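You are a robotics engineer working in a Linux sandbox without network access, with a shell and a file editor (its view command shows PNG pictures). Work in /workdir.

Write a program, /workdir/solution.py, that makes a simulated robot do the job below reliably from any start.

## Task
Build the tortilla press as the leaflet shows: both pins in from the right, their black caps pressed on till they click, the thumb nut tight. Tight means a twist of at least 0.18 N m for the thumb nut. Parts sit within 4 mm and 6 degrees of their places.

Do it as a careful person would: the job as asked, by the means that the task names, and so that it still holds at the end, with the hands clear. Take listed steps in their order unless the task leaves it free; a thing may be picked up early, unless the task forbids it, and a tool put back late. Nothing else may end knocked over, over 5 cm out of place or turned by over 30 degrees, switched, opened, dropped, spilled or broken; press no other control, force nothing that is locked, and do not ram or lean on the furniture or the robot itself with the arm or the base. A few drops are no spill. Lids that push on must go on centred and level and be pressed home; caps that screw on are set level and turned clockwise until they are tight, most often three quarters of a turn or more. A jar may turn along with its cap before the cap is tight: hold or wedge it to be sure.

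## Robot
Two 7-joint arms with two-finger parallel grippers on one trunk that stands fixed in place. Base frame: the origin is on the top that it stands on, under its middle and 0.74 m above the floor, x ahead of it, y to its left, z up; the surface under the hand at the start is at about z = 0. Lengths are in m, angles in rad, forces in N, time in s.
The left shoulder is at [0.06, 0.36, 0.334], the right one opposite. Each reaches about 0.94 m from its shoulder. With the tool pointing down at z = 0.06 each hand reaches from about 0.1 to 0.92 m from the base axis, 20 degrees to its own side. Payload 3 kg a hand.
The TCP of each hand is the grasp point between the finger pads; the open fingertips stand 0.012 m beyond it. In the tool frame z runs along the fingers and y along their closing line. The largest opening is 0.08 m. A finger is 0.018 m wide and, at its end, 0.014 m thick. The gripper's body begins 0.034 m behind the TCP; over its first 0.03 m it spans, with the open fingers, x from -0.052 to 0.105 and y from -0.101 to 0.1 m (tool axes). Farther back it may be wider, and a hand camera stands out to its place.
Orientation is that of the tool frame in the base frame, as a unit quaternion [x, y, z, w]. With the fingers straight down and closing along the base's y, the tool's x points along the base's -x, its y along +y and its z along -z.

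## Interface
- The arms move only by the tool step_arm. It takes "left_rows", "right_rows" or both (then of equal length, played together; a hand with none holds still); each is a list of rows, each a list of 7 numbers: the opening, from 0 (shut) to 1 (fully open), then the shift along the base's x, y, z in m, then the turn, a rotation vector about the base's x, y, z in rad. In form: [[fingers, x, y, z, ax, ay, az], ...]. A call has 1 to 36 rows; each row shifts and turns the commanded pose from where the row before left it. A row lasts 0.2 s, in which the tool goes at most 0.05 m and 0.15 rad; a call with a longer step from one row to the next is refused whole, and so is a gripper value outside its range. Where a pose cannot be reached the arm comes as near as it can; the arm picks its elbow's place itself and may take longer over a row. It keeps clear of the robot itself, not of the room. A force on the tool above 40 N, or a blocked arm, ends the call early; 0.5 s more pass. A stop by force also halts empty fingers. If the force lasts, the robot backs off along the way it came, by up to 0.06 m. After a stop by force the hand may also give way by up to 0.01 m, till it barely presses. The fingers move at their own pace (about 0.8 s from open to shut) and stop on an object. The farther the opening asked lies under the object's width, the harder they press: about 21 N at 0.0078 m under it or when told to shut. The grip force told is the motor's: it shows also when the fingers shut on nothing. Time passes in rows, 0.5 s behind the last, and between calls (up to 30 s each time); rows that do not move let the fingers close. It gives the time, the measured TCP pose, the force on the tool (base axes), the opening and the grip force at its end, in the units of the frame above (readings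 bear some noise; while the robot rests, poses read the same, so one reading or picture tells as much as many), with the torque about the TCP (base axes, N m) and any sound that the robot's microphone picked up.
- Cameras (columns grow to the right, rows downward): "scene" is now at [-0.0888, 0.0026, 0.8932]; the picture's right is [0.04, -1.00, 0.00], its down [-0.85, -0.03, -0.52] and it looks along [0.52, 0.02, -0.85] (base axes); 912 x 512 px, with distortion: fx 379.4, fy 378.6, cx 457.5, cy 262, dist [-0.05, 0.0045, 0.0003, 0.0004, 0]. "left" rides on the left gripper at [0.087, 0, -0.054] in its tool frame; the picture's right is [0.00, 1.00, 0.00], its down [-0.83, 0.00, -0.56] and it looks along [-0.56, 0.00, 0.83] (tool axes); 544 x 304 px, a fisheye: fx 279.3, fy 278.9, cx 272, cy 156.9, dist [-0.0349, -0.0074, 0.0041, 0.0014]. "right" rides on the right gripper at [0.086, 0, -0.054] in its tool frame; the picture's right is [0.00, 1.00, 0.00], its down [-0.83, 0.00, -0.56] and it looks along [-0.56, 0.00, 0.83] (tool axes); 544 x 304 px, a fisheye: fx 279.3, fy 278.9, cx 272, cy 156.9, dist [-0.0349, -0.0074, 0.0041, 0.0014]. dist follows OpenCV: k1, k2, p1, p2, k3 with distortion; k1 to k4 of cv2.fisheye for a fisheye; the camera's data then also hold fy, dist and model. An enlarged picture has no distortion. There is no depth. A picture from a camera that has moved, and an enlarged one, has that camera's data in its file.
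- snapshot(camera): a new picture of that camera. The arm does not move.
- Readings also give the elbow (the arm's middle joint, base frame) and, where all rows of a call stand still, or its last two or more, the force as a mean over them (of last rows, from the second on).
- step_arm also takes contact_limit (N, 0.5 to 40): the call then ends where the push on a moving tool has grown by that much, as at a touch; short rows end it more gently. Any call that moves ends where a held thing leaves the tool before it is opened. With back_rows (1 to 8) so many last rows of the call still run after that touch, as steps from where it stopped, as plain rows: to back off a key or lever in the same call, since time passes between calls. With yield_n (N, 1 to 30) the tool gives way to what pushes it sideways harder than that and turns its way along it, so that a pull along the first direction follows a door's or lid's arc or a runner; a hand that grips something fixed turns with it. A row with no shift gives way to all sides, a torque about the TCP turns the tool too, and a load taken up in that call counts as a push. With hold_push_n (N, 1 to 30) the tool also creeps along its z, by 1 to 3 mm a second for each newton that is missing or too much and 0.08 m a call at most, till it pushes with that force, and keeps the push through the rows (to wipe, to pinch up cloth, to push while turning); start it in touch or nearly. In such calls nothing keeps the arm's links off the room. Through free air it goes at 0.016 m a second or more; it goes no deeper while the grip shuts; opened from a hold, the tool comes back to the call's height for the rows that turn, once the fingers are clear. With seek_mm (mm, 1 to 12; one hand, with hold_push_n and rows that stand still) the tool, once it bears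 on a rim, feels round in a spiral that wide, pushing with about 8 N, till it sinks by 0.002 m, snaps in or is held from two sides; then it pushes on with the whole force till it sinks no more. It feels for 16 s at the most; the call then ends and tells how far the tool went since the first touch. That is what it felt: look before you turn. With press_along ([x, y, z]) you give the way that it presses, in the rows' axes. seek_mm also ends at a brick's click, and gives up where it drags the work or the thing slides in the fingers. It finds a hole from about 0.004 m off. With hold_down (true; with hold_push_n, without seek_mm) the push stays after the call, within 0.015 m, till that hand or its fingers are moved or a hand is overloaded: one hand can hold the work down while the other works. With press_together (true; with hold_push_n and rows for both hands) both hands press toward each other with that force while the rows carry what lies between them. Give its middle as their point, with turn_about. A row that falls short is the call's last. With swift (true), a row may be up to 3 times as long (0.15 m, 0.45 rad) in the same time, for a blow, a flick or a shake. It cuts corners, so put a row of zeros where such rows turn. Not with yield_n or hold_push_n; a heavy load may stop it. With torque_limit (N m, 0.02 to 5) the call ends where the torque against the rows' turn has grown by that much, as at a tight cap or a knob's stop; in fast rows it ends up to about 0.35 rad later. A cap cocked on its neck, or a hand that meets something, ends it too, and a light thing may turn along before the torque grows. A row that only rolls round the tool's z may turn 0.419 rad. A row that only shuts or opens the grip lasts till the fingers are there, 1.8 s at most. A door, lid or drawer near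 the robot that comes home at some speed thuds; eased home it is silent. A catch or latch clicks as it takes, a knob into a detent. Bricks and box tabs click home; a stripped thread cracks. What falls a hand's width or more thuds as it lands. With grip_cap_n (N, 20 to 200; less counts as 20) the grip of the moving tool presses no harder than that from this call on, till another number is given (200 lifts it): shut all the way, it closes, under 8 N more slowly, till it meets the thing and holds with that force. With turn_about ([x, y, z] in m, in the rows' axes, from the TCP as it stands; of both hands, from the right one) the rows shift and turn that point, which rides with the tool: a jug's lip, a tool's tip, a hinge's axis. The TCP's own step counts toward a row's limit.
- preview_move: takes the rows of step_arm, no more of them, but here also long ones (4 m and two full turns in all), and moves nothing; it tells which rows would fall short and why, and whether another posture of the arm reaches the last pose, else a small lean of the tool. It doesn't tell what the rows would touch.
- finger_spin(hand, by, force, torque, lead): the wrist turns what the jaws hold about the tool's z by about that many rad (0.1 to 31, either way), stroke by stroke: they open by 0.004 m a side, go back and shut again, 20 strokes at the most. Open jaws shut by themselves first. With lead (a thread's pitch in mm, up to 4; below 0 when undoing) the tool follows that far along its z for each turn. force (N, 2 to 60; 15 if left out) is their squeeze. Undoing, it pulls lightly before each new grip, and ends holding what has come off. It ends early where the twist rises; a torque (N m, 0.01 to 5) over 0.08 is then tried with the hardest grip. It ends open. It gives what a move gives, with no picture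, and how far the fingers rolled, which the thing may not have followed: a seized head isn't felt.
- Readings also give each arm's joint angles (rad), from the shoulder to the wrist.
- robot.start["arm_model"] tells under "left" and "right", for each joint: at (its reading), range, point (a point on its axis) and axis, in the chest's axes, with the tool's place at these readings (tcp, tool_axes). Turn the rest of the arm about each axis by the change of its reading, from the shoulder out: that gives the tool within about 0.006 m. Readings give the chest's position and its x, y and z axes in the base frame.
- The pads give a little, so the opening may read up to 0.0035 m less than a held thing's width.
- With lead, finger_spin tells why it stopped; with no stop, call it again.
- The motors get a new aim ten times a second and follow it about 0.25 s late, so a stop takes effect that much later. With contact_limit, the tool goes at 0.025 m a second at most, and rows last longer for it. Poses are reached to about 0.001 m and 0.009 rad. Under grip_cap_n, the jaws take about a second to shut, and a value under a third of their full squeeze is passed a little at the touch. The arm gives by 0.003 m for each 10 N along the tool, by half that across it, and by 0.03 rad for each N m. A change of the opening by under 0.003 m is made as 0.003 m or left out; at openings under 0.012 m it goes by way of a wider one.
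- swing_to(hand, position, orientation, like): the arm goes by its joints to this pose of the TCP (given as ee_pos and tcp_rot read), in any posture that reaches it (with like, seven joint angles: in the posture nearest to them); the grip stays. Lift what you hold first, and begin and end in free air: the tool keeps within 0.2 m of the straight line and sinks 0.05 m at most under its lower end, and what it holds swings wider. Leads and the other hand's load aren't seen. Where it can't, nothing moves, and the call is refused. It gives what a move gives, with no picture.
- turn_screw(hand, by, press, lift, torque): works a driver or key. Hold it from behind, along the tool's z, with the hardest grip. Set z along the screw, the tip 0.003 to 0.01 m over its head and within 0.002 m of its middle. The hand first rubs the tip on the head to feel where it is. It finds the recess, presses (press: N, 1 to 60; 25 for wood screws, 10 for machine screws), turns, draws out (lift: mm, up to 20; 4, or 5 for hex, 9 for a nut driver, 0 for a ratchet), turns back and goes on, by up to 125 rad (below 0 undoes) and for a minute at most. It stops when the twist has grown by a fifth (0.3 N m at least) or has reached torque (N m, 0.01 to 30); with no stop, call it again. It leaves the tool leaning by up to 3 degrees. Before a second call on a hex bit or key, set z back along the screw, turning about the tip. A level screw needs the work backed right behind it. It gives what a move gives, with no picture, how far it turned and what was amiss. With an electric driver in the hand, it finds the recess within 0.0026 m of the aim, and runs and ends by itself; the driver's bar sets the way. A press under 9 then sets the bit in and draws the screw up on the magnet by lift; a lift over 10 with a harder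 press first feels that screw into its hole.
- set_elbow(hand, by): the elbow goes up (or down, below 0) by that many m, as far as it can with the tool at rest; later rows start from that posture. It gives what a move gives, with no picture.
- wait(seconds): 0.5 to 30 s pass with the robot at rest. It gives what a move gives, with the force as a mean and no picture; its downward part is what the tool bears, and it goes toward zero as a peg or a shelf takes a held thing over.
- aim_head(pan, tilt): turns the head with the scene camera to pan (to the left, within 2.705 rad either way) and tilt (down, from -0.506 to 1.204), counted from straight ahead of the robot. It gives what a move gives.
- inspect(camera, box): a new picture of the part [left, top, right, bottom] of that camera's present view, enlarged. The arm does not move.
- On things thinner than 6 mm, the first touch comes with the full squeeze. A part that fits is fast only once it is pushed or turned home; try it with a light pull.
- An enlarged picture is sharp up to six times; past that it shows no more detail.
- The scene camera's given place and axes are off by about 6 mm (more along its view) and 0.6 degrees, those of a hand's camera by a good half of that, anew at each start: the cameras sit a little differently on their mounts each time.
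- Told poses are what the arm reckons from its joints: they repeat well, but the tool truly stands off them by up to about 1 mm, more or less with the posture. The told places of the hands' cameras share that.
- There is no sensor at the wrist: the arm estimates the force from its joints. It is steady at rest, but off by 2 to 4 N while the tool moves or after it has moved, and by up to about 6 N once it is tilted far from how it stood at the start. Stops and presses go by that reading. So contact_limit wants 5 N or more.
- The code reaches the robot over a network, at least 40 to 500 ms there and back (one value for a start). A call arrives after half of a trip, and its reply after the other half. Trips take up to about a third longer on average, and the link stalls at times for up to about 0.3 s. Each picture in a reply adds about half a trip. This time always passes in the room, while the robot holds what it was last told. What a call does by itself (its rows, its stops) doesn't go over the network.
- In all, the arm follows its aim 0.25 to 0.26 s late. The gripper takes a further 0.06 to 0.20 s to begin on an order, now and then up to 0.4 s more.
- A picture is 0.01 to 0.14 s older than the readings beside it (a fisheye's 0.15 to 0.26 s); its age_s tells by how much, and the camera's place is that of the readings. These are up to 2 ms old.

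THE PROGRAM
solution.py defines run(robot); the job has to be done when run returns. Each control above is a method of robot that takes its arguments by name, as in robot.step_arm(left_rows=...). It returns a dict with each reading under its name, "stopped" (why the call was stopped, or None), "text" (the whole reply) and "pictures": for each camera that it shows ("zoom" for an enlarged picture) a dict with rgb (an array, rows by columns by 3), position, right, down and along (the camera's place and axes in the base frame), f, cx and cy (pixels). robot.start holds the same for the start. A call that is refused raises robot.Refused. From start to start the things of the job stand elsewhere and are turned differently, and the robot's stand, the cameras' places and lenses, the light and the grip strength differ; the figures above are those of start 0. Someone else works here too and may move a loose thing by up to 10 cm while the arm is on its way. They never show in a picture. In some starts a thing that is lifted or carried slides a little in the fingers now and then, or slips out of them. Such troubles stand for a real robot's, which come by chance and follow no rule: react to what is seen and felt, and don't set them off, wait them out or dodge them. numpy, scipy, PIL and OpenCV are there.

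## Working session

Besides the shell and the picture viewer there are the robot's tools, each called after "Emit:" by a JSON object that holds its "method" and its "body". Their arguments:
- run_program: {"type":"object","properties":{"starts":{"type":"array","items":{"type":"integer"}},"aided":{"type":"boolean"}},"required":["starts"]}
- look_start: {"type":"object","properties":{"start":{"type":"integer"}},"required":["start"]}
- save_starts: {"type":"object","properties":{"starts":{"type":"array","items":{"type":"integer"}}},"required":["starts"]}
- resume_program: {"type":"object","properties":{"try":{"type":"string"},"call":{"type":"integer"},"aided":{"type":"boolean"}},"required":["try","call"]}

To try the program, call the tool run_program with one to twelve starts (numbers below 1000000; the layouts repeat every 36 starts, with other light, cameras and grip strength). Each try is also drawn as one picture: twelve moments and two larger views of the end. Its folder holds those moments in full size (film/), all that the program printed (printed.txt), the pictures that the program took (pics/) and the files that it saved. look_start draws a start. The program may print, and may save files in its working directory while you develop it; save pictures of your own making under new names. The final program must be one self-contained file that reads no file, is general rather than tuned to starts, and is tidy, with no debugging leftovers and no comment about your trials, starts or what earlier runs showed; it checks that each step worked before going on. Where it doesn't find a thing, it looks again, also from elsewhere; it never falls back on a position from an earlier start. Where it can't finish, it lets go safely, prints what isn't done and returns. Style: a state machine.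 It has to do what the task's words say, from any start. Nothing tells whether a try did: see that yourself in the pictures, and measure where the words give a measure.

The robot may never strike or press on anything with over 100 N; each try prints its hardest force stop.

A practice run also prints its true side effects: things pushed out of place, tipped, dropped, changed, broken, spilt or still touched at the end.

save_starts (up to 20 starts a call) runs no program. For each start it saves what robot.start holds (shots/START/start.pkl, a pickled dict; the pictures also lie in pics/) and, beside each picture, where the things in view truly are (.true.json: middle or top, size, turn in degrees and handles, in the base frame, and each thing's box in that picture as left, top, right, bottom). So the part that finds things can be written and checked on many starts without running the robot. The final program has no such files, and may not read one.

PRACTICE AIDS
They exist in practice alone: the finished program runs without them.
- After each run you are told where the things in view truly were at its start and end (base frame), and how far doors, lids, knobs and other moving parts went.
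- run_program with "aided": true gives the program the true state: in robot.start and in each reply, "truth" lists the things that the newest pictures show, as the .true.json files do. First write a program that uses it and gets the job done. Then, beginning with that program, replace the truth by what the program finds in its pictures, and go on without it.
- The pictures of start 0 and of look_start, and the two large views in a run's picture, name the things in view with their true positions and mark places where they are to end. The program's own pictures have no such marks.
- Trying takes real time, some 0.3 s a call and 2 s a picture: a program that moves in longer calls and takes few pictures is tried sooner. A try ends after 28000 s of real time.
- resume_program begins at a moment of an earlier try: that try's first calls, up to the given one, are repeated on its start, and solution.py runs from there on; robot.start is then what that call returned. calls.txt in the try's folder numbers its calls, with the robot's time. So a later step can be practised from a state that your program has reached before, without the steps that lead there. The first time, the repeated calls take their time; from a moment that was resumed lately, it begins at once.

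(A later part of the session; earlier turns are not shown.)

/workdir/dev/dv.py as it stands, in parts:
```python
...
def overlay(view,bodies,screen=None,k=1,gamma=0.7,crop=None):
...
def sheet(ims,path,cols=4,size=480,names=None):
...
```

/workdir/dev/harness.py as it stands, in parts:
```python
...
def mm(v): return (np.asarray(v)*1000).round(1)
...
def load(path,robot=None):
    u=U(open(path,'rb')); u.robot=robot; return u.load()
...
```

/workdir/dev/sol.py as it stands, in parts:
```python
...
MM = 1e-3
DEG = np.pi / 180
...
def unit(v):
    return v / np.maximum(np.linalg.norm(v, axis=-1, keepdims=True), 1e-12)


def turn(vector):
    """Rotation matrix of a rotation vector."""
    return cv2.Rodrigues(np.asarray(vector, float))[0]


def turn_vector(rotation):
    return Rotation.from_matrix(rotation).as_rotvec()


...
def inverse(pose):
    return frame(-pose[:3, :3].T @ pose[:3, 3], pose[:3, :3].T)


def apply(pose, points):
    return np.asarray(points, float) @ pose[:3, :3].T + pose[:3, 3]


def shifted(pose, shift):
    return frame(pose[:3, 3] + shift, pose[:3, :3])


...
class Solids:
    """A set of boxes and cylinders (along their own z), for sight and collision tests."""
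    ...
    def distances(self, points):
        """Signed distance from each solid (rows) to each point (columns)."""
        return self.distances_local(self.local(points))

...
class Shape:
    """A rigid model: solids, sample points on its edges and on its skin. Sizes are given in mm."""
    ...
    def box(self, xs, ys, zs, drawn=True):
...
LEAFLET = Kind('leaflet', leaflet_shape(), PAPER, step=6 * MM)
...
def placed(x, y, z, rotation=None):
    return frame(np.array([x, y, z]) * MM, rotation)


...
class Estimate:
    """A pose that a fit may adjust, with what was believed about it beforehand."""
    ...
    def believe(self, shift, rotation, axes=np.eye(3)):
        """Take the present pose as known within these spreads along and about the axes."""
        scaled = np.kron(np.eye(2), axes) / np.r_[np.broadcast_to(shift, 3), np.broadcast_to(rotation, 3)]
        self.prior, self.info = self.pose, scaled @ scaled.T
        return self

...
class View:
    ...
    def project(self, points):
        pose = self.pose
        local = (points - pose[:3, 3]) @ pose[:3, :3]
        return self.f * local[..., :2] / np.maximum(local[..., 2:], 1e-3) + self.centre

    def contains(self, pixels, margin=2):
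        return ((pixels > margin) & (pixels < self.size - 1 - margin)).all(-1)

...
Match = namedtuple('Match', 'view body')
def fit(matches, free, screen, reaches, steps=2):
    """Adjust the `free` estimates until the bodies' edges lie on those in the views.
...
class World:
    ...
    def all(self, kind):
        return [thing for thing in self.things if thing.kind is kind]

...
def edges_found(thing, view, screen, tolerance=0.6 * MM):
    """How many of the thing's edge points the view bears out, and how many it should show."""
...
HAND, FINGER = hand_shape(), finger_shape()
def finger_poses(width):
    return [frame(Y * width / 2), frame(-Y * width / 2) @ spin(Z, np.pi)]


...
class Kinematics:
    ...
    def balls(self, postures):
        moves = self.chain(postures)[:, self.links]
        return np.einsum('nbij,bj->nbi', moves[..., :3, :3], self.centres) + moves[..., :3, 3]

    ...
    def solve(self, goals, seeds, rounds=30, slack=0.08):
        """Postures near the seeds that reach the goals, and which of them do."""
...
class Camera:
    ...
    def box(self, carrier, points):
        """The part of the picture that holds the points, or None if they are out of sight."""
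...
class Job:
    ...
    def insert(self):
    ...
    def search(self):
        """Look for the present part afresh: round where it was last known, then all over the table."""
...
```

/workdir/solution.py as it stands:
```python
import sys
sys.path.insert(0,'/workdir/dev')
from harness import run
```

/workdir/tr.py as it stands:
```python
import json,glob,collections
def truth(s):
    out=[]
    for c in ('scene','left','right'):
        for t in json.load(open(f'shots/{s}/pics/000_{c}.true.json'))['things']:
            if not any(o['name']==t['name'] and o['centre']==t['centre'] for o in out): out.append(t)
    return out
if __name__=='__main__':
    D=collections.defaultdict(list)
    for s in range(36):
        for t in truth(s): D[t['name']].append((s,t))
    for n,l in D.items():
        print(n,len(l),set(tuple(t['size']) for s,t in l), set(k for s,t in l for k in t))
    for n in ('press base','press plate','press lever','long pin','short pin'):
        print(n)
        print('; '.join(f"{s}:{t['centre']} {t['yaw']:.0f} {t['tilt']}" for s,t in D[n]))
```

```bash
cd /workdir && cat > dev/t30.py <<'EOF'
import sys, pickle, re
sys.path.insert(0,'/workdir/dev')
import numpy as np
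import sol
from sol import *
m, data = pickle.load(open('/workdir/runs/031_start0/probe.pkl','rb'))
print(m.points.round(3))
for q, pose, rows, text in data[:6]:
    print(q.round(2), pose[:3,3].round(3), np.round(rows,3).tolist()); print(text)
EOF
python3 dev/t30.py; cat exp/$(ls -t exp | head -1)
```

```text
[[ 0.06   0.36   0.334]
 [ 0.06   0.36   0.334]
 [-0.052  0.348  0.629]
 [ 0.025  0.356  0.659]
 [ 0.398  0.394  0.542]
 [ 0.398  0.394  0.542]
 [ 0.485  0.403  0.435]]
[0.47 0.24 0.02 2.22 0.   1.76 0.01] [0.342 0.209 0.2  ] [[0.3, 0.0, 0.0, 0.0, 0.0, 0.0, 0.0], [0.3, -0.264, 0.142, -0.0, 0.0, 0.0, 0.0]]
left hand would fall short: row 2 (row 2: the arm would meet the robot's body; short by 0.062 m and 0.0 rad; no clear posture reaches the last pose from here)
[0.47 0.24 0.02 2.22 0.   1.76 0.01] [0.342 0.209 0.2  ] [[0.3, 0.0, 0.0, 0.0, 0.0, 0.0, 0.0], [0.3, -0.3, -0.002, -0.0, 0.0, 0.0, 0.0]]
every row is in reach
[0.47 0.24 0.02 2.22 0.   1.76 0.01] [0.342 0.209 0.2  ] [[0.3, 0.0, 0.0, 0.0, 0.0, 0.0, 0.0], [0.3, -0.164, 0.251, -0.0, 0.0, 0.0, 0.0]]
every row is in reach
[0.47 0.24 0.02 2.22 0.   1.76 0.01] [0.342 0.209 0.2  ] [[0.3, 0.0, 0.0, -0.16, 0.0, 0.0, 0.0], [0.3, -0.264, 0.142, -0.0, 0.0, 0.0, 0.0]]
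left hand would fall short: row 2 (row 2: the arm would meet the robot's body; short by 0.1 m and 0.0 rad; no clear posture reaches the last pose from here)
[0.47 0.24 0.02 2.22 0.   1.76 0.01] [0.342 0.209 0.2  ] [[0.3, 0.0, 0.0, -0.16, 0.0, 0.0, 0.0], [0.3, -0.3, -0.002, -0.0, 0.0, 0.0, 0.0]]
left hand would fall short: row 2 (row 2: the arm would meet the robot's body; short by 0.019 m and 0.0 rad; no clear posture reaches the last pose from here; it does with the tool turned by [0.157, 0.122, -0.157] rad about the base axes)
[0.47 0.24 0.02 2.22 0.   1.76 0.01] [0.342 0.209 0.2  ] [[0.3, 0.0, 0.0, -0.16, 0.0, 0.0, 0.0], [0.3, -0.164, 0.251, -0.0, 0.0, 0.0, 0.0]]
left hand would fall short: row 2 (row 2: the arm would meet the robot's body; short by 0.009 m and 0.0 rad; no clear posture reaches the last pose from here; it does with the tool turned by [-0.105, 0.052, 0.227] rad about the base axes)
import re
arm=job.cell.left; m=arm.model; cell=job.cell
log('q',arm.posture,'low',m.low,'high',m.high)
def swing(q):
    try: arm.swing(q,m.poses(q)[0]); return True
    except Refusal as e: return False
q0=arm.posture; p0=arm.pose
place=job.plan.place; log('goal',place.loaded,mm(m.poses(place.loaded)[0][:3,3]))
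for st in arm.route(place.loaded,[]): log('stop',st,mm(m.poses(st)[0][:3,3]))
stop=arm.route(place.loaded,[])[0]; sol_=arm.obstacles()
for f in np.linspace(0.1,1,10):
    q=q0+f*(stop-q0); ok=swing(q); qq=q[None]
    log('SW',round(f,1),q,ok,arm.posture-q if ok else '',mm(m.poses(q)[0][:3,3]),'gaps',mm([arm.link_gaps(qq,sol_)[0],*[g[0] for g in arm.hand_gaps(m.poses(q),sol_,0.01,0.2)]]),'col',mm(m.column.distances(m.balls(q)[0][9:]).min(0)-m.radii[9:]).min())
log('SW goal',swing(place.loaded))
arm.load=None; arm.opening=0.026
cell.world.things=[t for t in cell.world.things if t is not job.part]
arm.park()
rng=np.random.default_rng(1)
data=[]
for i in range(14):
    for tries in range(50):
        az=rng.uniform(-50,20)*DEG; way=np.array([np.cos(az),np.sin(az),0])
        R=turn(Z*rng.uniform(0,6.28))@turn(Y*(np.pi-rng.uniform(0,75)*DEG))@turn(Z*rng.choice([0,np.pi]))
        p=frame(np.array([0.06,0.36,0.2])+way*0.32,R)
        q,c=arm.postures(p[None],arm.obstacles())
        if np.isfinite(c[0]) and arm.gaps(q,arm.obstacles())[0]>0.02: break
    try: arm.travel(q[0],p)
    except Trouble as e: log('skip',e); continue
    for z in (0,-0.16):
      for da in (0,0.5,-0.5):
        w=turn(Z*da)@way
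        rows=[[0.3,0,0,z,0,0,0],[0.3,*(-w*0.3),0,0,0]]
        r=robot.robot.preview_move(left_rows=[[float(v) for v in x] for x in rows]); data.append((arm.posture,arm.pose,np.array(rows),r['text']))
pickle.dump((m,data),open('probe.pkl','wb'))
```

```bash
cd /workdir && cat > dev/t30.py <<'EOF'
import sys, pickle, re
sys.path.insert(0,'/workdir/dev')
import numpy as np
import sol
from sol import *
np.set_printoptions(precision=2,suppress=True,linewidth=200)
m, data = pickle.load(open('/workdir/runs/031_start0/probe.pkl','rb'))
col=m.column
for q, pose, rows, text in data:
    g=re.search(r'row (\d): ([^;]*); short by ([\d.]+) m and ([\d.]+)',text)
    short=float(g[3]) if g else 0
    if g and g[1]!='2': print('row1',g[2],short); continue
    w=unit(rows[1,1:4]); qq=q
    L=0.3-short
    for p in [shifted(pose,rows[0,1:4]*f) for f in np.linspace(0,1,5)]+[shifted(pose,rows[0,1:4]+w*L*f) for f in np.linspace(0,1,12)]:
        qq,ok=m.solve(p[None],qq); qq=qq[0]
    pts=apply(p,np.concatenate([HAND.skin[:,0]]+[apply(f,FINGER.skin[:,0]) for f in finger_poses(0.024)]))
    d=col.distances(pts); i,j=np.unravel_index(d.argmin(),d.shape)
    b=m.balls(qq)[0][9:]; db=col.distances(b)-m.radii[9:]; bi,bj=np.unravel_index(db.argmin(),db.shape)
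    up=m.balls(qq)[0][:3]; du=(np.linalg.norm(up[:,None]-np.r_[b,pts][None],axis=2)-0.062-np.r_[m.radii[9:],0*pts[:,0]]).min()
    print('%-22s'%(g[2][-20:] if g else 'free'),'%3.0f'%(short*1e3),'ok' if ok[0] else 'NO','hand %4.0f'%(d.min()*1e3),i,(apply(inverse(p),pts[j])*1e3).round().astype(int),(pts[j]*1e3).round().astype(int),'ball %4.0f'%(db.min()*1e3),bj+9,'upper %3.0f'%(du*1e3),'q3 %.2f'%qq[3])
EOF
python3 dev/t30.py
```

```text
eet the robot's body    62 NO hand    3 1 [ 9 12 12] [125 338 202] ball   91 10 upper  84 q3 2.96
free                     0 ok hand   22 1 [ 20 101 -34] [108 286 234] ball   68 10 upper  69 q3 2.96
free                     0 ok hand   24 1 [  20 -101  -34] [150 361 233] ball  115 14 upper 114 q3 2.95
eet the robot's body   100 ok hand   31 0 [ 9 12 12] [159 321  42] ball  141 14 upper 119 q3 2.81
eet the robot's body    19 ok hand   29 2 [ 3 27 12] [ 63 236  37] ball  101 12 upper  96 q3 2.84
eet the robot's body     9 ok hand   29 1 [  20 -101  -34] [155 353  73] ball  125 14 upper 130 q3 2.85
 is at the shoulder)   220 NO hand   93 1 [111  13 -69] [177 252 273] ball   22 11 upper  47 q3 2.96
 is at the shoulder)   200 NO hand   80 1 [ 32 101 -68] [200 318 269] ball   21 11 upper  47 q3 2.96
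eet the robot's body   205 NO hand   79 1 [111  13 -69] [190 296 273] ball   22 11 upper  47 q3 2.96
eet the robot's body   159 ok hand   39 1 [111  13 -69] [120 274 113] ball   45 12 upper  53 q3 2.96
eet the robot's body   139 ok hand   28 1 [ 32 101 -68] [140 310 109] ball   40 12 upper  50 q3 2.95
eet the robot's body   156 ok hand   36 1 [111  13 -69] [158 333 113] ball   30 12 upper  45 q3 2.96
 is at the shoulder)    82 ok hand    7 1 [  9 -27  12] [129 338 202] ball  114 14 upper  93 q3 2.96
free                     0 ok hand   67 1 [ 9 27 12] [101 233 202] ball  123 9 upper 112 q3 2.81
eet the robot's body    94 ok hand   12 1 [  20 -101  -34] [138 361 235] ball  113 14 upper 120 q3 2.96
eet the robot's body   109 ok hand   24 0 [  6 -27  12] [156 331  39] ball  119 14 upper 126 q3 2.87
free                     0 ok hand   39 2 [ 9 24 12] [ 99 232  42] ball  160 13 upper 127 q3 2.76
eet the robot's body   117 ok hand   31 1 [  20 -101  -34] [155 346  75] ball  126 14 upper 138 q3 2.86
 is at the shoulder)   200 NO hand  107 1 [-53 -17 -44] [215 284 252] ball   42 11 upper  59 q3 2.96
 is at the shoulder)   155 NO hand   89 1 [ -32 -101  -68] [206 309 273] ball   23 11 upper  50 q3 2.96
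eet the robot's body   161 NO hand   97 1 [-53  17 -44] [218 320 252] ball  103 14 upper 129 q3 2.96
 is at the shoulder)   203 NO hand  110 1 [-53 -17 -44] [218 282  92] ball   50 12 upper  54 q3 2.96
 is at the shoulder)   155 NO hand   89 1 [ -32 -101  -68] [206 309 113] ball   31 12 upper  43 q3 2.96
 is at the shoulder)   197 NO hand  124 1 [-53   0 -44] [242 306  92] ball   68 12 upper  64 q3 2.96
eet the robot's body    66 ok hand   -1 1 [ 9 27 12] [123 345 206] ball  104 9 upper  97 q3 2.91
free                     0 ok hand   -9 1 [ 20 101 -34] [ 73 305 230] ball   41 11 upper  55 q3 2.96
free                     0 ok hand   60 1 [  9 -27  12] [165 430 205] ball  156 9 upper 138 q3 2.76
eet the robot's body   105 ok hand   28 0 [ 0 27 12] [159 325  37] ball  165 13 upper 130 q3 2.68
eet the robot's body    70 ok hand   32 0 [-12 101 -34] [152 302  39] ball  123 12 upper 112 q3 2.72
free                     0 ok hand   51 0 [  6 -27  12] [166 430  43] ball  180 14 upper 148 q3 2.65
eet the robot's body   162 NO hand   37 1 [111  13 -69] [162 355 304] ball   30 11 upper  53 q3 2.96
eet the robot's body   127 NO hand   60 1 [111  13 -69] [150 272 304] ball   25 11 upper  51 q3 2.96
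 is at the shoulder)    87 NO hand   27 1 [111 -13 -69] [119 432 304] ball  102 14 upper  93 q3 2.96
eet the robot's body   161 NO hand   36 1 [111  13 -69] [161 355 144] ball   28 11 upper  43 q3 2.96
 is at the shoulder)   112 NO hand   56 1 [111  13 -69] [137 265 144] ball   30 11 upper  43 q3 2.96
 is at the shoulder)    88 NO hand   27 1 [111 -13 -69] [120 431 144] ball   23 11 upper  43 q3 2.96
 is at the shoulder)    94 ok hand  -19 1 [  20 -101  -34] [ 73 316 234] ball  110 16 upper  67 q3 2.96
free                     0 ok hand   72 1 [  9 -27  12] [ 67 222 203] ball  140 9 upper 125 q3 2.77
 is at the shoulder)   159 ok hand   37 1 [  25 -103  -46] [163 362 243] ball  115 14 upper 130 q3 2.96
eet the robot's body   163 ok hand   32 1 [  20 -101  -34] [142 305  74] ball  143 14 upper 150 q3 2.80
free                     0 ok hand   43 2 [  9 -12  12] [ 82 223  43] ball  183 14 upper 155 q3 2.67
eet the robot's body   155 ok hand   26 0 [ -20 -101  -34] [162 355  38] ball  122 14 upper 146 q3 2.85
eet the robot's body   240 NO hand   84 1 [ -32  101 -108] [210 346 300] ball   20 11 upper  45 q3 2.96
eet the robot's body   230 NO hand   81 1 [ -32  101 -108] [200 314 300] ball   20 11 upper  45 q3 2.96
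eet the robot's body   226 NO hand   85 1 [  -7  104 -127] [211 361 323] ball   20 11 upper  45 q3 2.96
 is at the shoulder)   197 NO hand   42 1 [-25 103 -68] [166 342 102] ball   32 11 upper  43 q3 2.96
eet the robot's body   155 ok hand   27 1 [ -32  101 -108] [127 296 140] ball   61 17 upper  71 q3 2.91
eet the robot's body   150 ok hand   32 1 [ 25 103 -46] [157 366  90] ball   37 12 upper  46 q3 2.96
eet the robot's body   253 NO hand   99 1 [  32  101 -108] [222 386 304] ball   26 11 upper  46 q3 2.96
eet the robot's body   240 NO hand   94 1 [  32  101 -108] [220 356 304] ball   26 11 upper  46 q3 2.96
eet the robot's body   247 NO hand  102 1 [  32  101 -108] [220 411 304] ball   26 11 upper  46 q3 2.96
eet the robot's body   178 ok hand   24 1 [  32  101 -108] [148 378 144] ball   42 12 upper  56 q3 2.94
eet the robot's body   157 ok hand   36 1 [   7  104 -127] [157 331 166] ball   28 12 upper  48 q3 2.95
eet the robot's body   138 ok hand   44 1 [  32  101 -108] [119 453 144] ball   45 12 upper  58 q3 2.96
 is at the shoulder)   264 NO hand   97 1 [  32 -101 -108] [222 369 289] ball   24 11 upper  43 q3 2.96
 is at the shoulder)   265 NO hand  102 1 [  32 -101 -108] [227 352 289] ball   25 11 upper  43 q3 2.96
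 is at the shoulder)   237 NO hand   82 1 [  32 -101 -108] [203 399 289] ball   21 11 upper  44 q3 2.96
eet the robot's body   193 ok hand   26 1 [  32 -101 -108] [151 369 129] ball   58 12 upper  56 q3 2.95
eet the robot's body   133 NO hand    6 1 [  37  -90 -147] [112 310 164] ball   18 17 upper  77 q3 2.96
eet the robot's body   160 ok hand   35 1 [  17 -103  -68] [148 410  98] ball   38 11 upper  45 q3 2.96
eet the robot's body    67 NO hand   -4 1 [ 9 27 12] [116 333 204] ball   87 10 upper  81 q3 2.96
eet the robot's body    29 ok hand   -9 1 [ 20 101 -34] [ 75 305 231] ball   35 11 upper  53 q3 2.96
free                     0 ok hand   62 1 [  9 -27  12] [178 410 204] ball  148 9 upper 133 q3 2.78
eet the robot's body   108 ok hand   27 0 [ 6 27 12] [148 307  41] ball  140 12 upper 116 q3 2.75
eet the robot's body    88 ok hand   33 1 [ 20 101 -34] [133 294  71] ball  106 12 upper 100 q3 2.78
free                     0 ok hand   52 0 [  9 -27  12] [178 410  44] ball  172 14 upper 140 q3 2.70
 is at the shoulder)   202 NO hand   47 1 [   0 -103  -68] [171 339 244] ball   25 11 upper  44 q3 2.96
 is at the shoulder)   236 NO hand   82 1 [  16 -101 -108] [206 334 258] ball   27 11 upper  43 q3 2.96
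free                     0 ok hand   61 1 [ -9 -27  12] [140 459 199] ball   77 11 upper  80 q3 2.89
eet the robot's body   193 NO hand   34 0 [  25 -103  -46] [163 342  51] ball   23 12 upper  44 q3 2.96
eet the robot's body   192 NO hand   40 1 [  32 -101 -108] [164 340  86] ball   20 12 upper  43 q3 2.96
free                     0 ok hand   50 0 [ -9 -27  12] [140 459  39] ball  103 12 upper  89 q3 2.90
```

```bash
cd /workdir && cat lg.sh && grep -h "find " runs/029_start*/log.txt | grep -v "leaflet\|board" | cut -c1-700 | head -30; ./lg.sh 029_14 "grasp" 14 220; ./lg.sh 029_4 "grasp" 14 220
```

```text
#!/bin/sh
# lg.sh run_start [from-pattern] [n] [width]
d=$(ls -d /workdir/runs/$1 /workdir/runs/$1_* /workdir/runs/${1%_*}_start${1#*_} 2>/dev/null | tail -1); sed -n "/${2:-.}/,\$p" $d/log.txt | grep -v "^  #.*swing_to\|^  #.* wait" | sed 's/ real [0-9]* cpu [0-9]*//; s/  */ /g; s/\[ /[/g; s/stopped in row//' | cut -c1-${4:-165} | head -${3:-90}
   find 143s long pin 0.73 [670 288  22] | short pin 0.71 [615 256  23] | tall post 1.10 [ 620 -196   67] | tall post 1.08 [ 619 -136   68] | plate 0.84 [ 497 -277   16] | lever 0.85 [550 290  17] | block 0.92 [474 205  13] | red grip 0.87 [246 264  16] | thumb nut 0.93 [380 411  12] | short post 0.84 [ 771 -339   13] | short post 0.82 [672 -37  13] | cap 0.90 [ 683 -252   16] | cap 0.77 [ 715 -198   11] | dowel 0.79 [356 252   5] | dowel 0.78 [356 360   5]  
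   find 1s  MISSING ['cap']
   find 1s cap 0.85 [ 677 -152   16]  
   find 150s long pin 0.93 [242 -51  17] | tall post 1.06 [ 564 -200   68] | tall post 1.04 [ 565 -140   67] | plate 0.86 [ 419 -193   17] | lever 0.86 [494 281  17] | block 0.92 [432 278  13] | red grip 0.88 [431 182  22] | thumb nut 0.93 [391 451   6] | short post 0.86 [ 455 -346   38] | short post 0.90 [ 613 -252   38] | cap 0.84 [ 622 -178   16] | cap 0.82 [ 648 -381    9] | dowel 0.87 [360 294  25] | dowel 0.85 [299 306   5] | short pin 0.66 [560 251  25]  
   find 0s long pin 0.57 [242 -91  17]  
   find 1s long pin 0.59 [ 242 -102   18]  
   find 139s short pin 0.71 [564 257  23] | tall post 1.08 [ 579 -193   68] | tall post 1.07 [ 573 -133   67] | plate 0.88 [ 441 -237   16] | lever 0.86 [500 290  17] | block 0.94 [435 255  13] | red grip 0.85 [230 301  15] | thumb nut 0.92 [371 405  12] | short post 0.85 [ 537 -347   38] | short post 0.84 [ 456 -107   39] | cap 0.83 [ 660 -216   15] | cap 0.90 [ 611 -349   16] | dowel 0.87 [414 174  24] | dowel 0.81 [332 192  25] | long pin 0.67 [620 289  22]  
   find 2s short post 0.59 [490 -82  13]  
   find 2s short post 0.72 [491 -82  15]  
   find 163s short pin 0.69 [564 256  22] | tall post 1.06 [ 577 -222   67] | tall post 1.05 [ 578 -162   67] | plate 0.80 [ 423 -341   16] | lever 0.87 [499 290  17] | block 0.89 [428 197  13] | red grip 0.89 [439 279  21] | thumb nut 0.92 [368 432  10] | short post 0.84 [ 648 -151   39] | short post 0.83 [ 631 -293   39] | cap 0.89 [ 651 -337   16] | cap 0.87 [ 650 -212   15] | dowel 0.89 [338 280  24] | dowel 0.77 [327 222  25] | long pin 0.67 [619 289  23]  
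   find 171s short pin 0.69 [565 257  23] | tall post 1.08 [ 561 -128   68] | tall post 1.08 [ 566 -188   68] | plate 0.83 [ 358 -289   17] | lever 0.86 [500 290  17] | block 0.94 [437 290  13] | red grip 0.89 [342 317  22] | thumb nut 0.94 [276 377   6] | short post 0.89 [ 626 -160   39] | short post 0.84 [ 616 -291   38] | cap 0.85 [ 646 -216   15] | cap 0.85 [ 613 -366    9] | dowel 0.88 [442 183  25] | long pin 0.66 [621 289  22] | dowel 0.62 [200 278  19]  
   find 2s dowel 0.65 [187 270   5]  
   find 159s short pin 0.71 [565 256  23] | tall post 1.08 [ 571 -196   68] | tall post 1.06 [ 571 -136   68] | plate 0.80 [ 388 -317   17] | lever 0.88 [500 290  17] | block 0.94 [435 254  13] | red grip 0.88 [408 153  22] | thumb nut 0.93 [275 442   6] | short post 0.86 [ 484 -140   39] | cap 0.87 [ 610 -304   15] | cap 0.88 [ 675 -195    9] | dowel 0.89 [398 269  25] | long pin 0.67 [620 289  22] | short post 0.63 [ 732 -366   11] MISSING ['dowel']
   find 2s  MISSING ['dowel']
   find 2s  MISSING ['dowel']
   find 3s  MISSING ['dowel']
   find 3s  MISSING ['dowel']
   find 6s  MISSING ['dowel']
   find 4s  MISSING ['dowel']
   find 2s dowel 0.59 [468 -54  69]  
   find 1s dowel 0.57 [501 -56  36]  
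== #57 grasp [left tall post]
 #58 t100 r 4r [0. 0. -29.9] {'contact_limit': 8} -> [579.1 -192.6 94.6] F[-0.5 -1.2 0.7] w42.0 
 #59 t101 r 1r [0. 0. 0.] -> [579.1 -192.6 94.6] F[-0.5 -1.1 0.7] w25.7 G27 
 #60 t104 r 7r [0. 0. 62.] -> [578.2 -193.3 156.2] F[0.1 -0.8 0. ] w25.7 G27 
== #60 carry [left tall post]
 load True 0.95 d [-0. -0. -0.1] [-0.2 -0.2 0.1]
== #64 line_up [left tall post]
 load True 0.79 d [0. -0. -0.1] [0. 0.2 -0.1]
 register 0.82 60/64 33/48 d [0.2 -0.2 -0.1] [-0. -0. 0.] at [479.9 24. -0. ] head [0.1 -0.3 0.2]
 #67 t114 r 6r [0.2 -0.3 -40.2] -> [382. 48. 122.5] F[-0.3 -0.3 0. ] w25.7 G27 
 load True 0.73 d [0. -0. -0.1] [-0. 0.2 0.1]
 register 0.86 43/48 18/25 d [0. -0.2 0.5] [0. 0. -0.1] at [479.9 23.8 0.4] head [0.3 -0.7 0.3]
 #70 t117 r 5r [0. -0.2 0.3] -> [382. 48. 122.5] F[-0.5 -0.2 0. ] w25.7 G27 
== #70 insert [left tall post]
== #57 grasp [left tall post]
 #58 t83 r 4r [0. -0.1 -29.8] {'contact_limit': 8} -> [577.3 -221.9 94.8] F[-1.1 -0.4 1.3] w41.9 
 #59 t85 r 1r [0. 0. 0.] -> [577.3 -221.9 94.8] F[-1.1 -0.4 1.2] w25.6 G31 
 #60 t87 r 7r [0. 0. 62.] -> [576.5 -221.8 156.9] F[-2. 0.5 -0.3] w25.6 G31 
== #60 carry [left tall post]
 load True 0.79 d [-0. -0.4 -0.1] [-0.2 -0.1 -0.2]
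== #64 line_up [left tall post]
 load True 0.75 d [-0. 0. -0.1] [-0.1 -0.1 0. ]
 register 0.78 59/64 24/42 d [0.7 -0.5 -0.2] [0. 0. -0.1] at [479.8 23.5 -0. ] head [0.6 -0.4 0.3]
 #67 t96 r 6r [0.8 -0.4 -40.3] -> [381.5 46.6 122.7] F[-2. -0.1 1.2] w25.6 G31 
 load True 0.71 d [0. -0. -0.] [0. -0. 0.]
 register 0.85 43/47 15/22 d [0.1 -0.1 0.3] [0. 0. -0.] at [479.8 23.3 0.3] head [0.7 -1. 0.5]
 #70 t98 r 5r [0. -0.1 0.3] -> [381.5 46.6 122.7] F[-2.2 -0.2 1. ] w25.6 G31 
== #70 insert [left tall post]
```

```bash
cd /workdir && ./lg.sh 029_14 "grasp .left short" 16 260; ./lg.sh 029_4 "grasp .left short" 14 220; tail -12 runs/029_start4/log.txt | cut -c1-200; ls runs/029_start4/fits | tail -8; ls runs/029_start14/ck | tail -8
```

```text
== #105 grasp [left short post]
 #106 t168 r 5r [-0.1 0. -30. ] {'contact_limit': 8} -> [456.1 -106.4 41. ] F[-0.7 -0.5 0. ] w41.8 
 #107 t170 r 1r [0. 0. 0.] -> [456.1 -106.4 41. ] F[-0.6 -0.5 0.2] w25.7 G27 
 #108 t172 r 5r [0. 0. 44.] -> [455.8 -105.9 85.4] F[-0.9 -1.1 -0.2] w0.0 G21 STOP
  5 (right hand): the held thing left the tool; the commanded pose is now the measured one
PRINT Trouble: the right hand fell short:  5 (right hand): the held thing left the tool; the commanded pose is now the measured one
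== #108 recover [left short post]
== #108 search [left short post]
 find 2s short post 0.59 [490 -82 13] 
== #117 choose [left short post]
 plan short post [536.6 -347.5 38. ] 0s right 0.5 g 0.0 (0, 1, 0, 0) pick 0.2/0 place 0.2/0 
 plan short post [490.4 -81.7 12.5] 3s None
== #117 approach [left short post]
 #118 t193 r 1r [0. 0. 0.] -> [419.7 -360. 419.6] F[-0.6 -0.4 0.6] w42.2 
 resight short post True 0.84 d [-0.3 -0.1 0. ] [0. 0. -0.] at [536.3 -347.6 38. ] [0. -0. 1.]
 #122 t200 r 5r [-0.3 -0.1 -30. ] -> [535.9 -347.6 71.6] F[-0.3 -1.1 0.3] w42.2 
== #103 grasp [left short post]
 #104 t138 r 4r [0. 0. -30.] {'contact_limit': 8} -> [648.1 -149.7 41.7] F[-1.7 -1. 2.5] w41.6 
 #105 t140 r 1r [0. 0. 0.] -> [648.1 -149.7 41.7] F[-1.6 -1.1 2.7] w25.6 G31 
 #106 t142 r 5r [0. 0. 44.] -> [648. -149.9 85.9] F[-0.9 0.2 -0.7] w25.0 G31 
== #106 carry [left short post]
 load False 0.94 d [0. 0. 0.] [0. 0. 0.]
PRINT Trouble: the left short post is not seen in the fingers
== #107 recover [left short post]
== #107 carry [left short post]
 load False 0.94 d [0. 0. 0.] [0. 0. 0.]
PRINT Trouble: the left short post is not seen in the fingers
== #108 recover [left short post]
== #108 carry [left short post]
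 load False 0.94 d [0. 0. 0.] [0. 0. 0.]
== #106 carry [left short post] real 332 cpu 85
   load False 0.94 d [0. 0. 0.] [0. 0. 0.]
PRINT Trouble: the left short post is not seen in the fingers
== #107 recover [left short post] real 335 cpu 88
== #107 carry [left short post] real 335 cpu 88
   load False 0.94 d [0. 0. 0.] [0. 0. 0.]
PRINT Trouble: the left short post is not seen in the fingers
== #108 recover [left short post] real 339 cpu 89
== #108 carry [left short post] real 339 cpu 89
   load False 0.94 d [0. 0. 0.] [0. 0. 0.]
PRINT Trouble: the left short post is not seen in the fingers
== #109 end real 344 cpu 91
0092_reg.pkl
0097_conf.pkl
0097_reg.pkl
0101_see.pkl
0103_see.pkl
0107_load.pkl
0108_load.pkl
0109_load.pkl
0126_carry.pkl
0129_line_up.pkl
0135_insert.pkl
0138_verify.pkl
0140_choose.pkl
0140_recover.pkl
0140_search.pkl
0149_choose.pkl
```

```bash
cd /workdir && cat dev/at.py; python3 dev/at.py 029_13 51 242 -51 17 130 2>&1 | tail -3; ls runs/029_start13/fits | head -5; python3 - <<'EOF'
import sys; sys.path.insert(0,'/workdir')
from tr import truth
for s in (13,8):
    t=truth(s)
    for x in (t.values() if isinstance(t,dict) else t):
        if 'leaf' in str(x).lower(): print(x)
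EOF
```

```text
"""at.py run_start pkl x y z [half mm]: crops of all views round a point, with the world's overlay"""
import sys; sys.path.insert(0,'/workdir/dev')
from harness import *
from dv import sheet
import glob
run=sys.argv[1].replace('_','_start'); f=sorted(glob.glob(f'/workdir/runs/{run}/fits/{int(sys.argv[2]):04}_find.pkl'))[0]
w,views,low,high,kinds,n=load(f); p=np.array(sys.argv[3:6],float)*MM; half=float(sys.argv[6])*MM if len(sys.argv)>6 else 0.05
ims=[];names=[]
for i,v in enumerate(views):
    px=v.project(p[None])[0]
    if not v.contains(px,5): continue
    im=overlay(v,[t for t in w.things if np.linalg.norm(t.position-p)<t.kind.radius+half],Solids()); r=int(half*v.scale(p))
    im=np.pad(im,((r,r),(r,r),(0,0))); x,y=px.astype(int); ims.append(im[y:y+2*r,x:x+2*r]); names.append(f'{i} {v.scale(p)/1000:.1f}px/mm seen {in_sight(v,p[None],w.solids(*[t for t in w.things if t.kind.holds]))[0]}')
sheet(ims[:10],'/workdir/v/a.png',min(5,len(ims)),256 if len(ims)>4 else 1280//max(len(ims),3),names); print(len(ims))
3
0013_find.pkl
0051_find.pkl
0055_see.pkl
0057_see.pkl
0061_load.pkl
```

View /workdir/v/a.png

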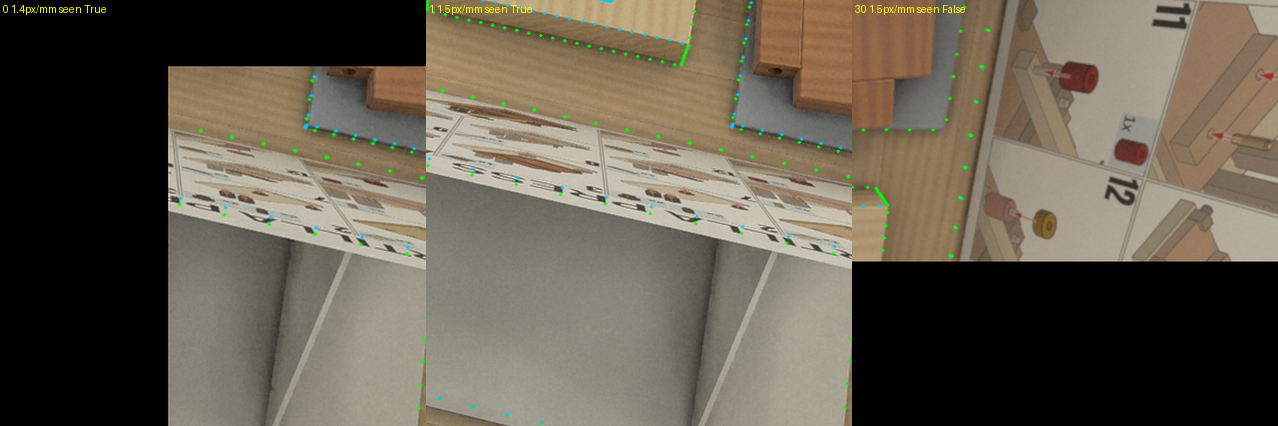

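```bash
cd /workdir && cat > dev/t31.py <<'EOF'
import sys; sys.path.insert(0,'/workdir/dev')
from harness import *
from dv import sheet
ims=[]
for s in (0,4,7,8,13,14):
    w,views,low,high,kinds,n=load(f'/workdir/runs/029_start{s}/fits/0051_find.pkl')
    L=w.all(LEAFLET)[0]
    panel=Shape(10).box((-3,0),(-210.5,210.5),(0,296))
    best=None
    for dx in (0,-6,-12,-18,6):
      for tilt in (28,30):
        P=Estimate(L.pose@placed(dx,0,2,turn(-tilt*DEG*Y)),panel); P.believe(10*MM,2*DEG)
        vs=[v for v in views if v.contains(v.project(apply(P.pose,panel.edges[:,0]))).sum()>8]
        fit([Match(v,P) for v in vs],[P],Solids(),np.array([8,6,4,3,2,1.5,1])*MM)
        e=np.sum([edges_found(P,v,Solids(),1.5*MM) for v in vs],0); sc=e[0]/e[1]
        if best is None or sc>best[0]: best=sc,P,vs
    sc,P,vs=best
    rel=inverse(L.pose)@P.pose
    print(s,mm(L.position),'%.2f'%L.score,'panel %.2f'%sc,len(vs),mm(rel[:3,3]),(turn_vector(rel[:3,:3])/DEG).round(1))
    if s in (13,8):
        for v in views[:9]:
            if v.contains(v.project(apply(L.pose,L.shape.edges[:,0]))).sum()>30: ims.append(overlay(v,[L],Solids()))
sheet(ims[:6],'/workdir/v/a.png',3,500)
EOF
python3 dev/t31.py
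```

```text
0 [356.2  -8.7  -0. ] 0.82 panel 0.72 16 [-7.3  3.  12.5] [  0.1 -29.9   0.1]
4 [302.8  23.1   0. ] 0.87 panel 0.80 9 [-8.   0.9  4.1] [  0.1 -29.9  -0. ]
7 [302.5  33.1   0. ] 0.89 panel 0.73 12 [-4.2 -0.6  5.3] [ -0.4 -30.    1.2]
8 [289.3  18.1   0. ] 0.85 panel 0.69 11 [7.4 1.9 6. ] [  0.9 -30.3   0.1]
13 [300.6  24.9  -0. ] 0.81 panel 0.86 11 [-4.3 -1.6  5.2] [ -0.2 -30.   -0.6]
14 [300.4  13.6   0. ] 0.84 panel 0.90 10 [-1.4 -1.   5.4] [  0.1 -30.1   0.2]
```

View /workdir/v/a.png

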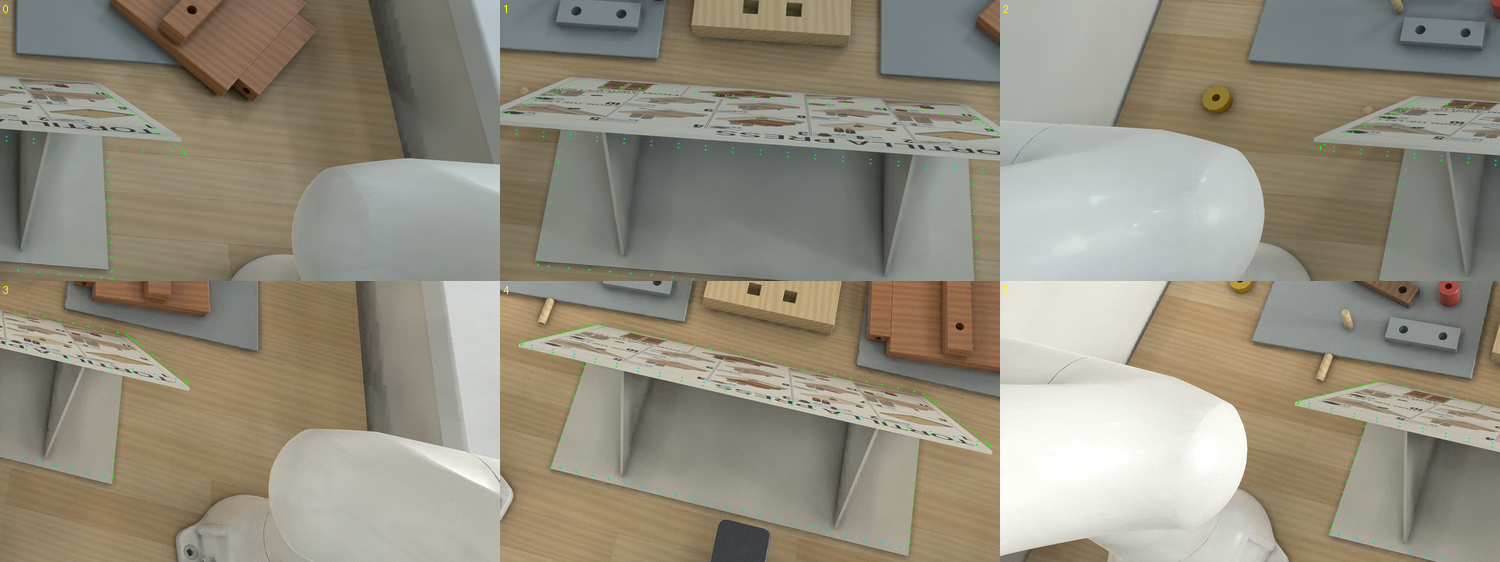

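```bash
cd /workdir && for f in 12 13 14 15 16 17 18 19 20; do echo "--- t$f: $(wc -l < dev/t$f.py)"; head -c 420 dev/t$f.py; echo; done; cat dev/fake.py dev/both.sh; ls dev/worlds | tr '\n' ' '
```

```text
--- t12: 9
from data import *
for s in map(int,sys.argv[1:]):
    t0=time.time(); cell,V,T,m=boards(s); w=cell.world; t1=time.time()
    m+=Search(w,[v for v in V if v.cam=='scene'],(0.15,-0.15),(0.45,0.15)).find([LEAFLET]); t2=time.time()
    S=Search(w,V,*TABLE)
    m+=S.find(PARTS)
    print('t %.0f %.0f %.0f'%(t1-t0,t2-t1,time.time()-t2),'missing',[k.name for k in m],[(show(t),round(float(t.score),2)) for t in w.all(LEAFLET
--- t13: 5
from data import *
for s in map(int,sys.argv[1:]):
    t0=time.time(); cell,V,T,b=surveyed(s)
    print('%.1f'%(time.time()-t0),show(b),[ (show(c.mount)) for c in (cell.head,cell.left.camera,cell.right.camera)])
    print('   ',[round(float(support(b,[v],Solids())[0]),2) for v in V if 'base' in v.name or (v.cam=='scene' and v.contains(v.project(b.position)))])

--- t14: 6
from data import *
import cProfile,pstats
def f():
    cell,V,T,m=boards(3); w=cell.world
    Search(w,V,*TABLE).find(PARTS)
cProfile.run('f()','/tmp/prof'); pstats.Stats('/tmp/prof').sort_stats('cumtime').print_stats(28)

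--- t15: 31
from data import *
STEPS=[(TALL_POST,BASE,placed(-98,23.5,73),-Z,18),(TALL_POST,BASE,placed(-98,-23.5,73),-Z,18),
(SHORT_POST,BASE,placed(102.3,68,46),-Z,18),(SHORT_POST,BASE,placed(102.3,-68,46),-Z,18),
(PLATE,BASE,placed(24.3,0,45.5),-Z,28),(LONG_PIN,BASE,placed(102.3,-1+95,42,HEAD_LEFT),-Y,174-95),
(CAP,BASE,placed(102.3,-89-3,42,turn(np.pi/2*X)),Y,14),(DOWEL,PLATE,placed(-16.3,38,32),-Z,18),(DOWEL,PLATE,placed(-1
--- t16: 38
from t15 import *
import collections
def why(acc,arm):
    out=collections.defaultdict(set)
    for i,g in enumerate(acc.grasps):
        if np.isinf(acc.leans[i].min()): continue
        if np.isinf(acc.hopes[i].min()): r='field'
        else:
            f=acc.fitting(arm,i)
            r='fit' if not len(f[0]) else 'ok' if acc.reaching(arm,*f) else 'reach'
        out[r].add(g.family[1:])
    return {k:sorted(v) i
--- t17: 13
import sys; sys.path.insert(0,'/workdir/dev')
from harness import *
from dv import sheet
import sol
c0=sol.confirm
def confirm(t,v,s,r):
    x=c0(t,v,s,r); print(show(step_between(thing.pose,t.pose)),np.round(support(t,v,s),2)); return x
sol.confirm=confirm
world,thing,views=load(sys.argv[1])
screen=world.solids(thing)
print(resight(world,thing,views),thing.score)
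v=views[-1]
sheet([overlay(v,[thing],screen,k=2)],'/w
--- t18: 18
"""t18.py checkpoint x y : why can't the thing near x,y (mm) be planned?"""
import sys; sys.path.insert(0,'/workdir/dev')
from harness import *
job,name=load(sys.argv[1]); cell=job.cell; w=job.world
p=np.array([float(sys.argv[2]),float(sys.argv[3])])*MM
thing=min([t for t in w.things if t.kind.holds],key=lambda t:np.linalg.norm(t.position[:2]-p))
print(thing.kind.name,mm(thing.position),thing.pose[:3,2].round(2),thin
--- t19: 11
import sys,glob; sys.path.insert(0,'/workdir/dev')
from harness import *
D={'left':[],'right':[]}
for f in sorted(glob.glob('runs/01[5-9]*/fits/*load.pkl')+glob.glob('runs/020*/fits/*load.pkl')):
    arm,view=load(f); view=view[0] if isinstance(view,list) else view
    D[arm.name].append((arm.pose,view.told,f[5:8]+f[-14:-9],arm.camera.seat))
for h,d in D.items():
    A=np.concatenate([np.c_[p[:3,:3],np.eye(3)] for p,
--- t20: 13
import sys; sys.path.insert(0,'/workdir/dev')
from harness import *
from dv import sheet
w,views,low,high,kinds,n=load('/workdir/runs/029_start13/fits/0051_find.pkl')
print(kinds[0].name,len(views))
w.things=w.things[:n+2]
S=Search(w,views); ims=[];names=[]
for kind in (LONG_PIN,SHORT_PIN):
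    t=S.settle(kind,w.seats(kind)[0],2*MM); print(kind.name,t.score,mm(t.position))
    for v in choose_views(views,t,w.solids()
from dv import *
class Fake:
    class Refused(Exception): pass
    def __init__(s,n,truth=True):
        s.start=pickle.load(open(f'/workdir/shots/{n}/start.pkl','rb'))
        import os,tr; d=os.getcwd(); os.chdir('/workdir'); s.start['truth']=tr.truth(n); os.chdir(d); s.st=dict(s.start); s.swings=0
    def swing_to(s,hand,position,orientation,like):
        s.st=dict(s.st,**{hand+'_ee_pos':position,hand+'_tcp_rot':orientation,hand+'_joint angles':like}); s.swings+=1; return s.st
    def inspect(s,camera,box): return dict(pictures=dict(zoom=s.start['pictures'][camera]))
export OMP_NUM_THREADS=1; (python3 $1 0 1 3 6 9 12 > /tmp/o1 2>&1 &  python3 $1 18 21 24 26 27 30 > /tmp/o2 2>&1; wait); cat /tmp/o1 /tmp/o2 | sed 's/array//g; s/dtype=float32//g; s/  */ /g'
0.pkl 1.pkl 12.pkl 18.pkl 21.pkl 24.pkl 26.pkl 27.pkl 3.pkl 30.pkl 6.pkl 9.pkl 
```

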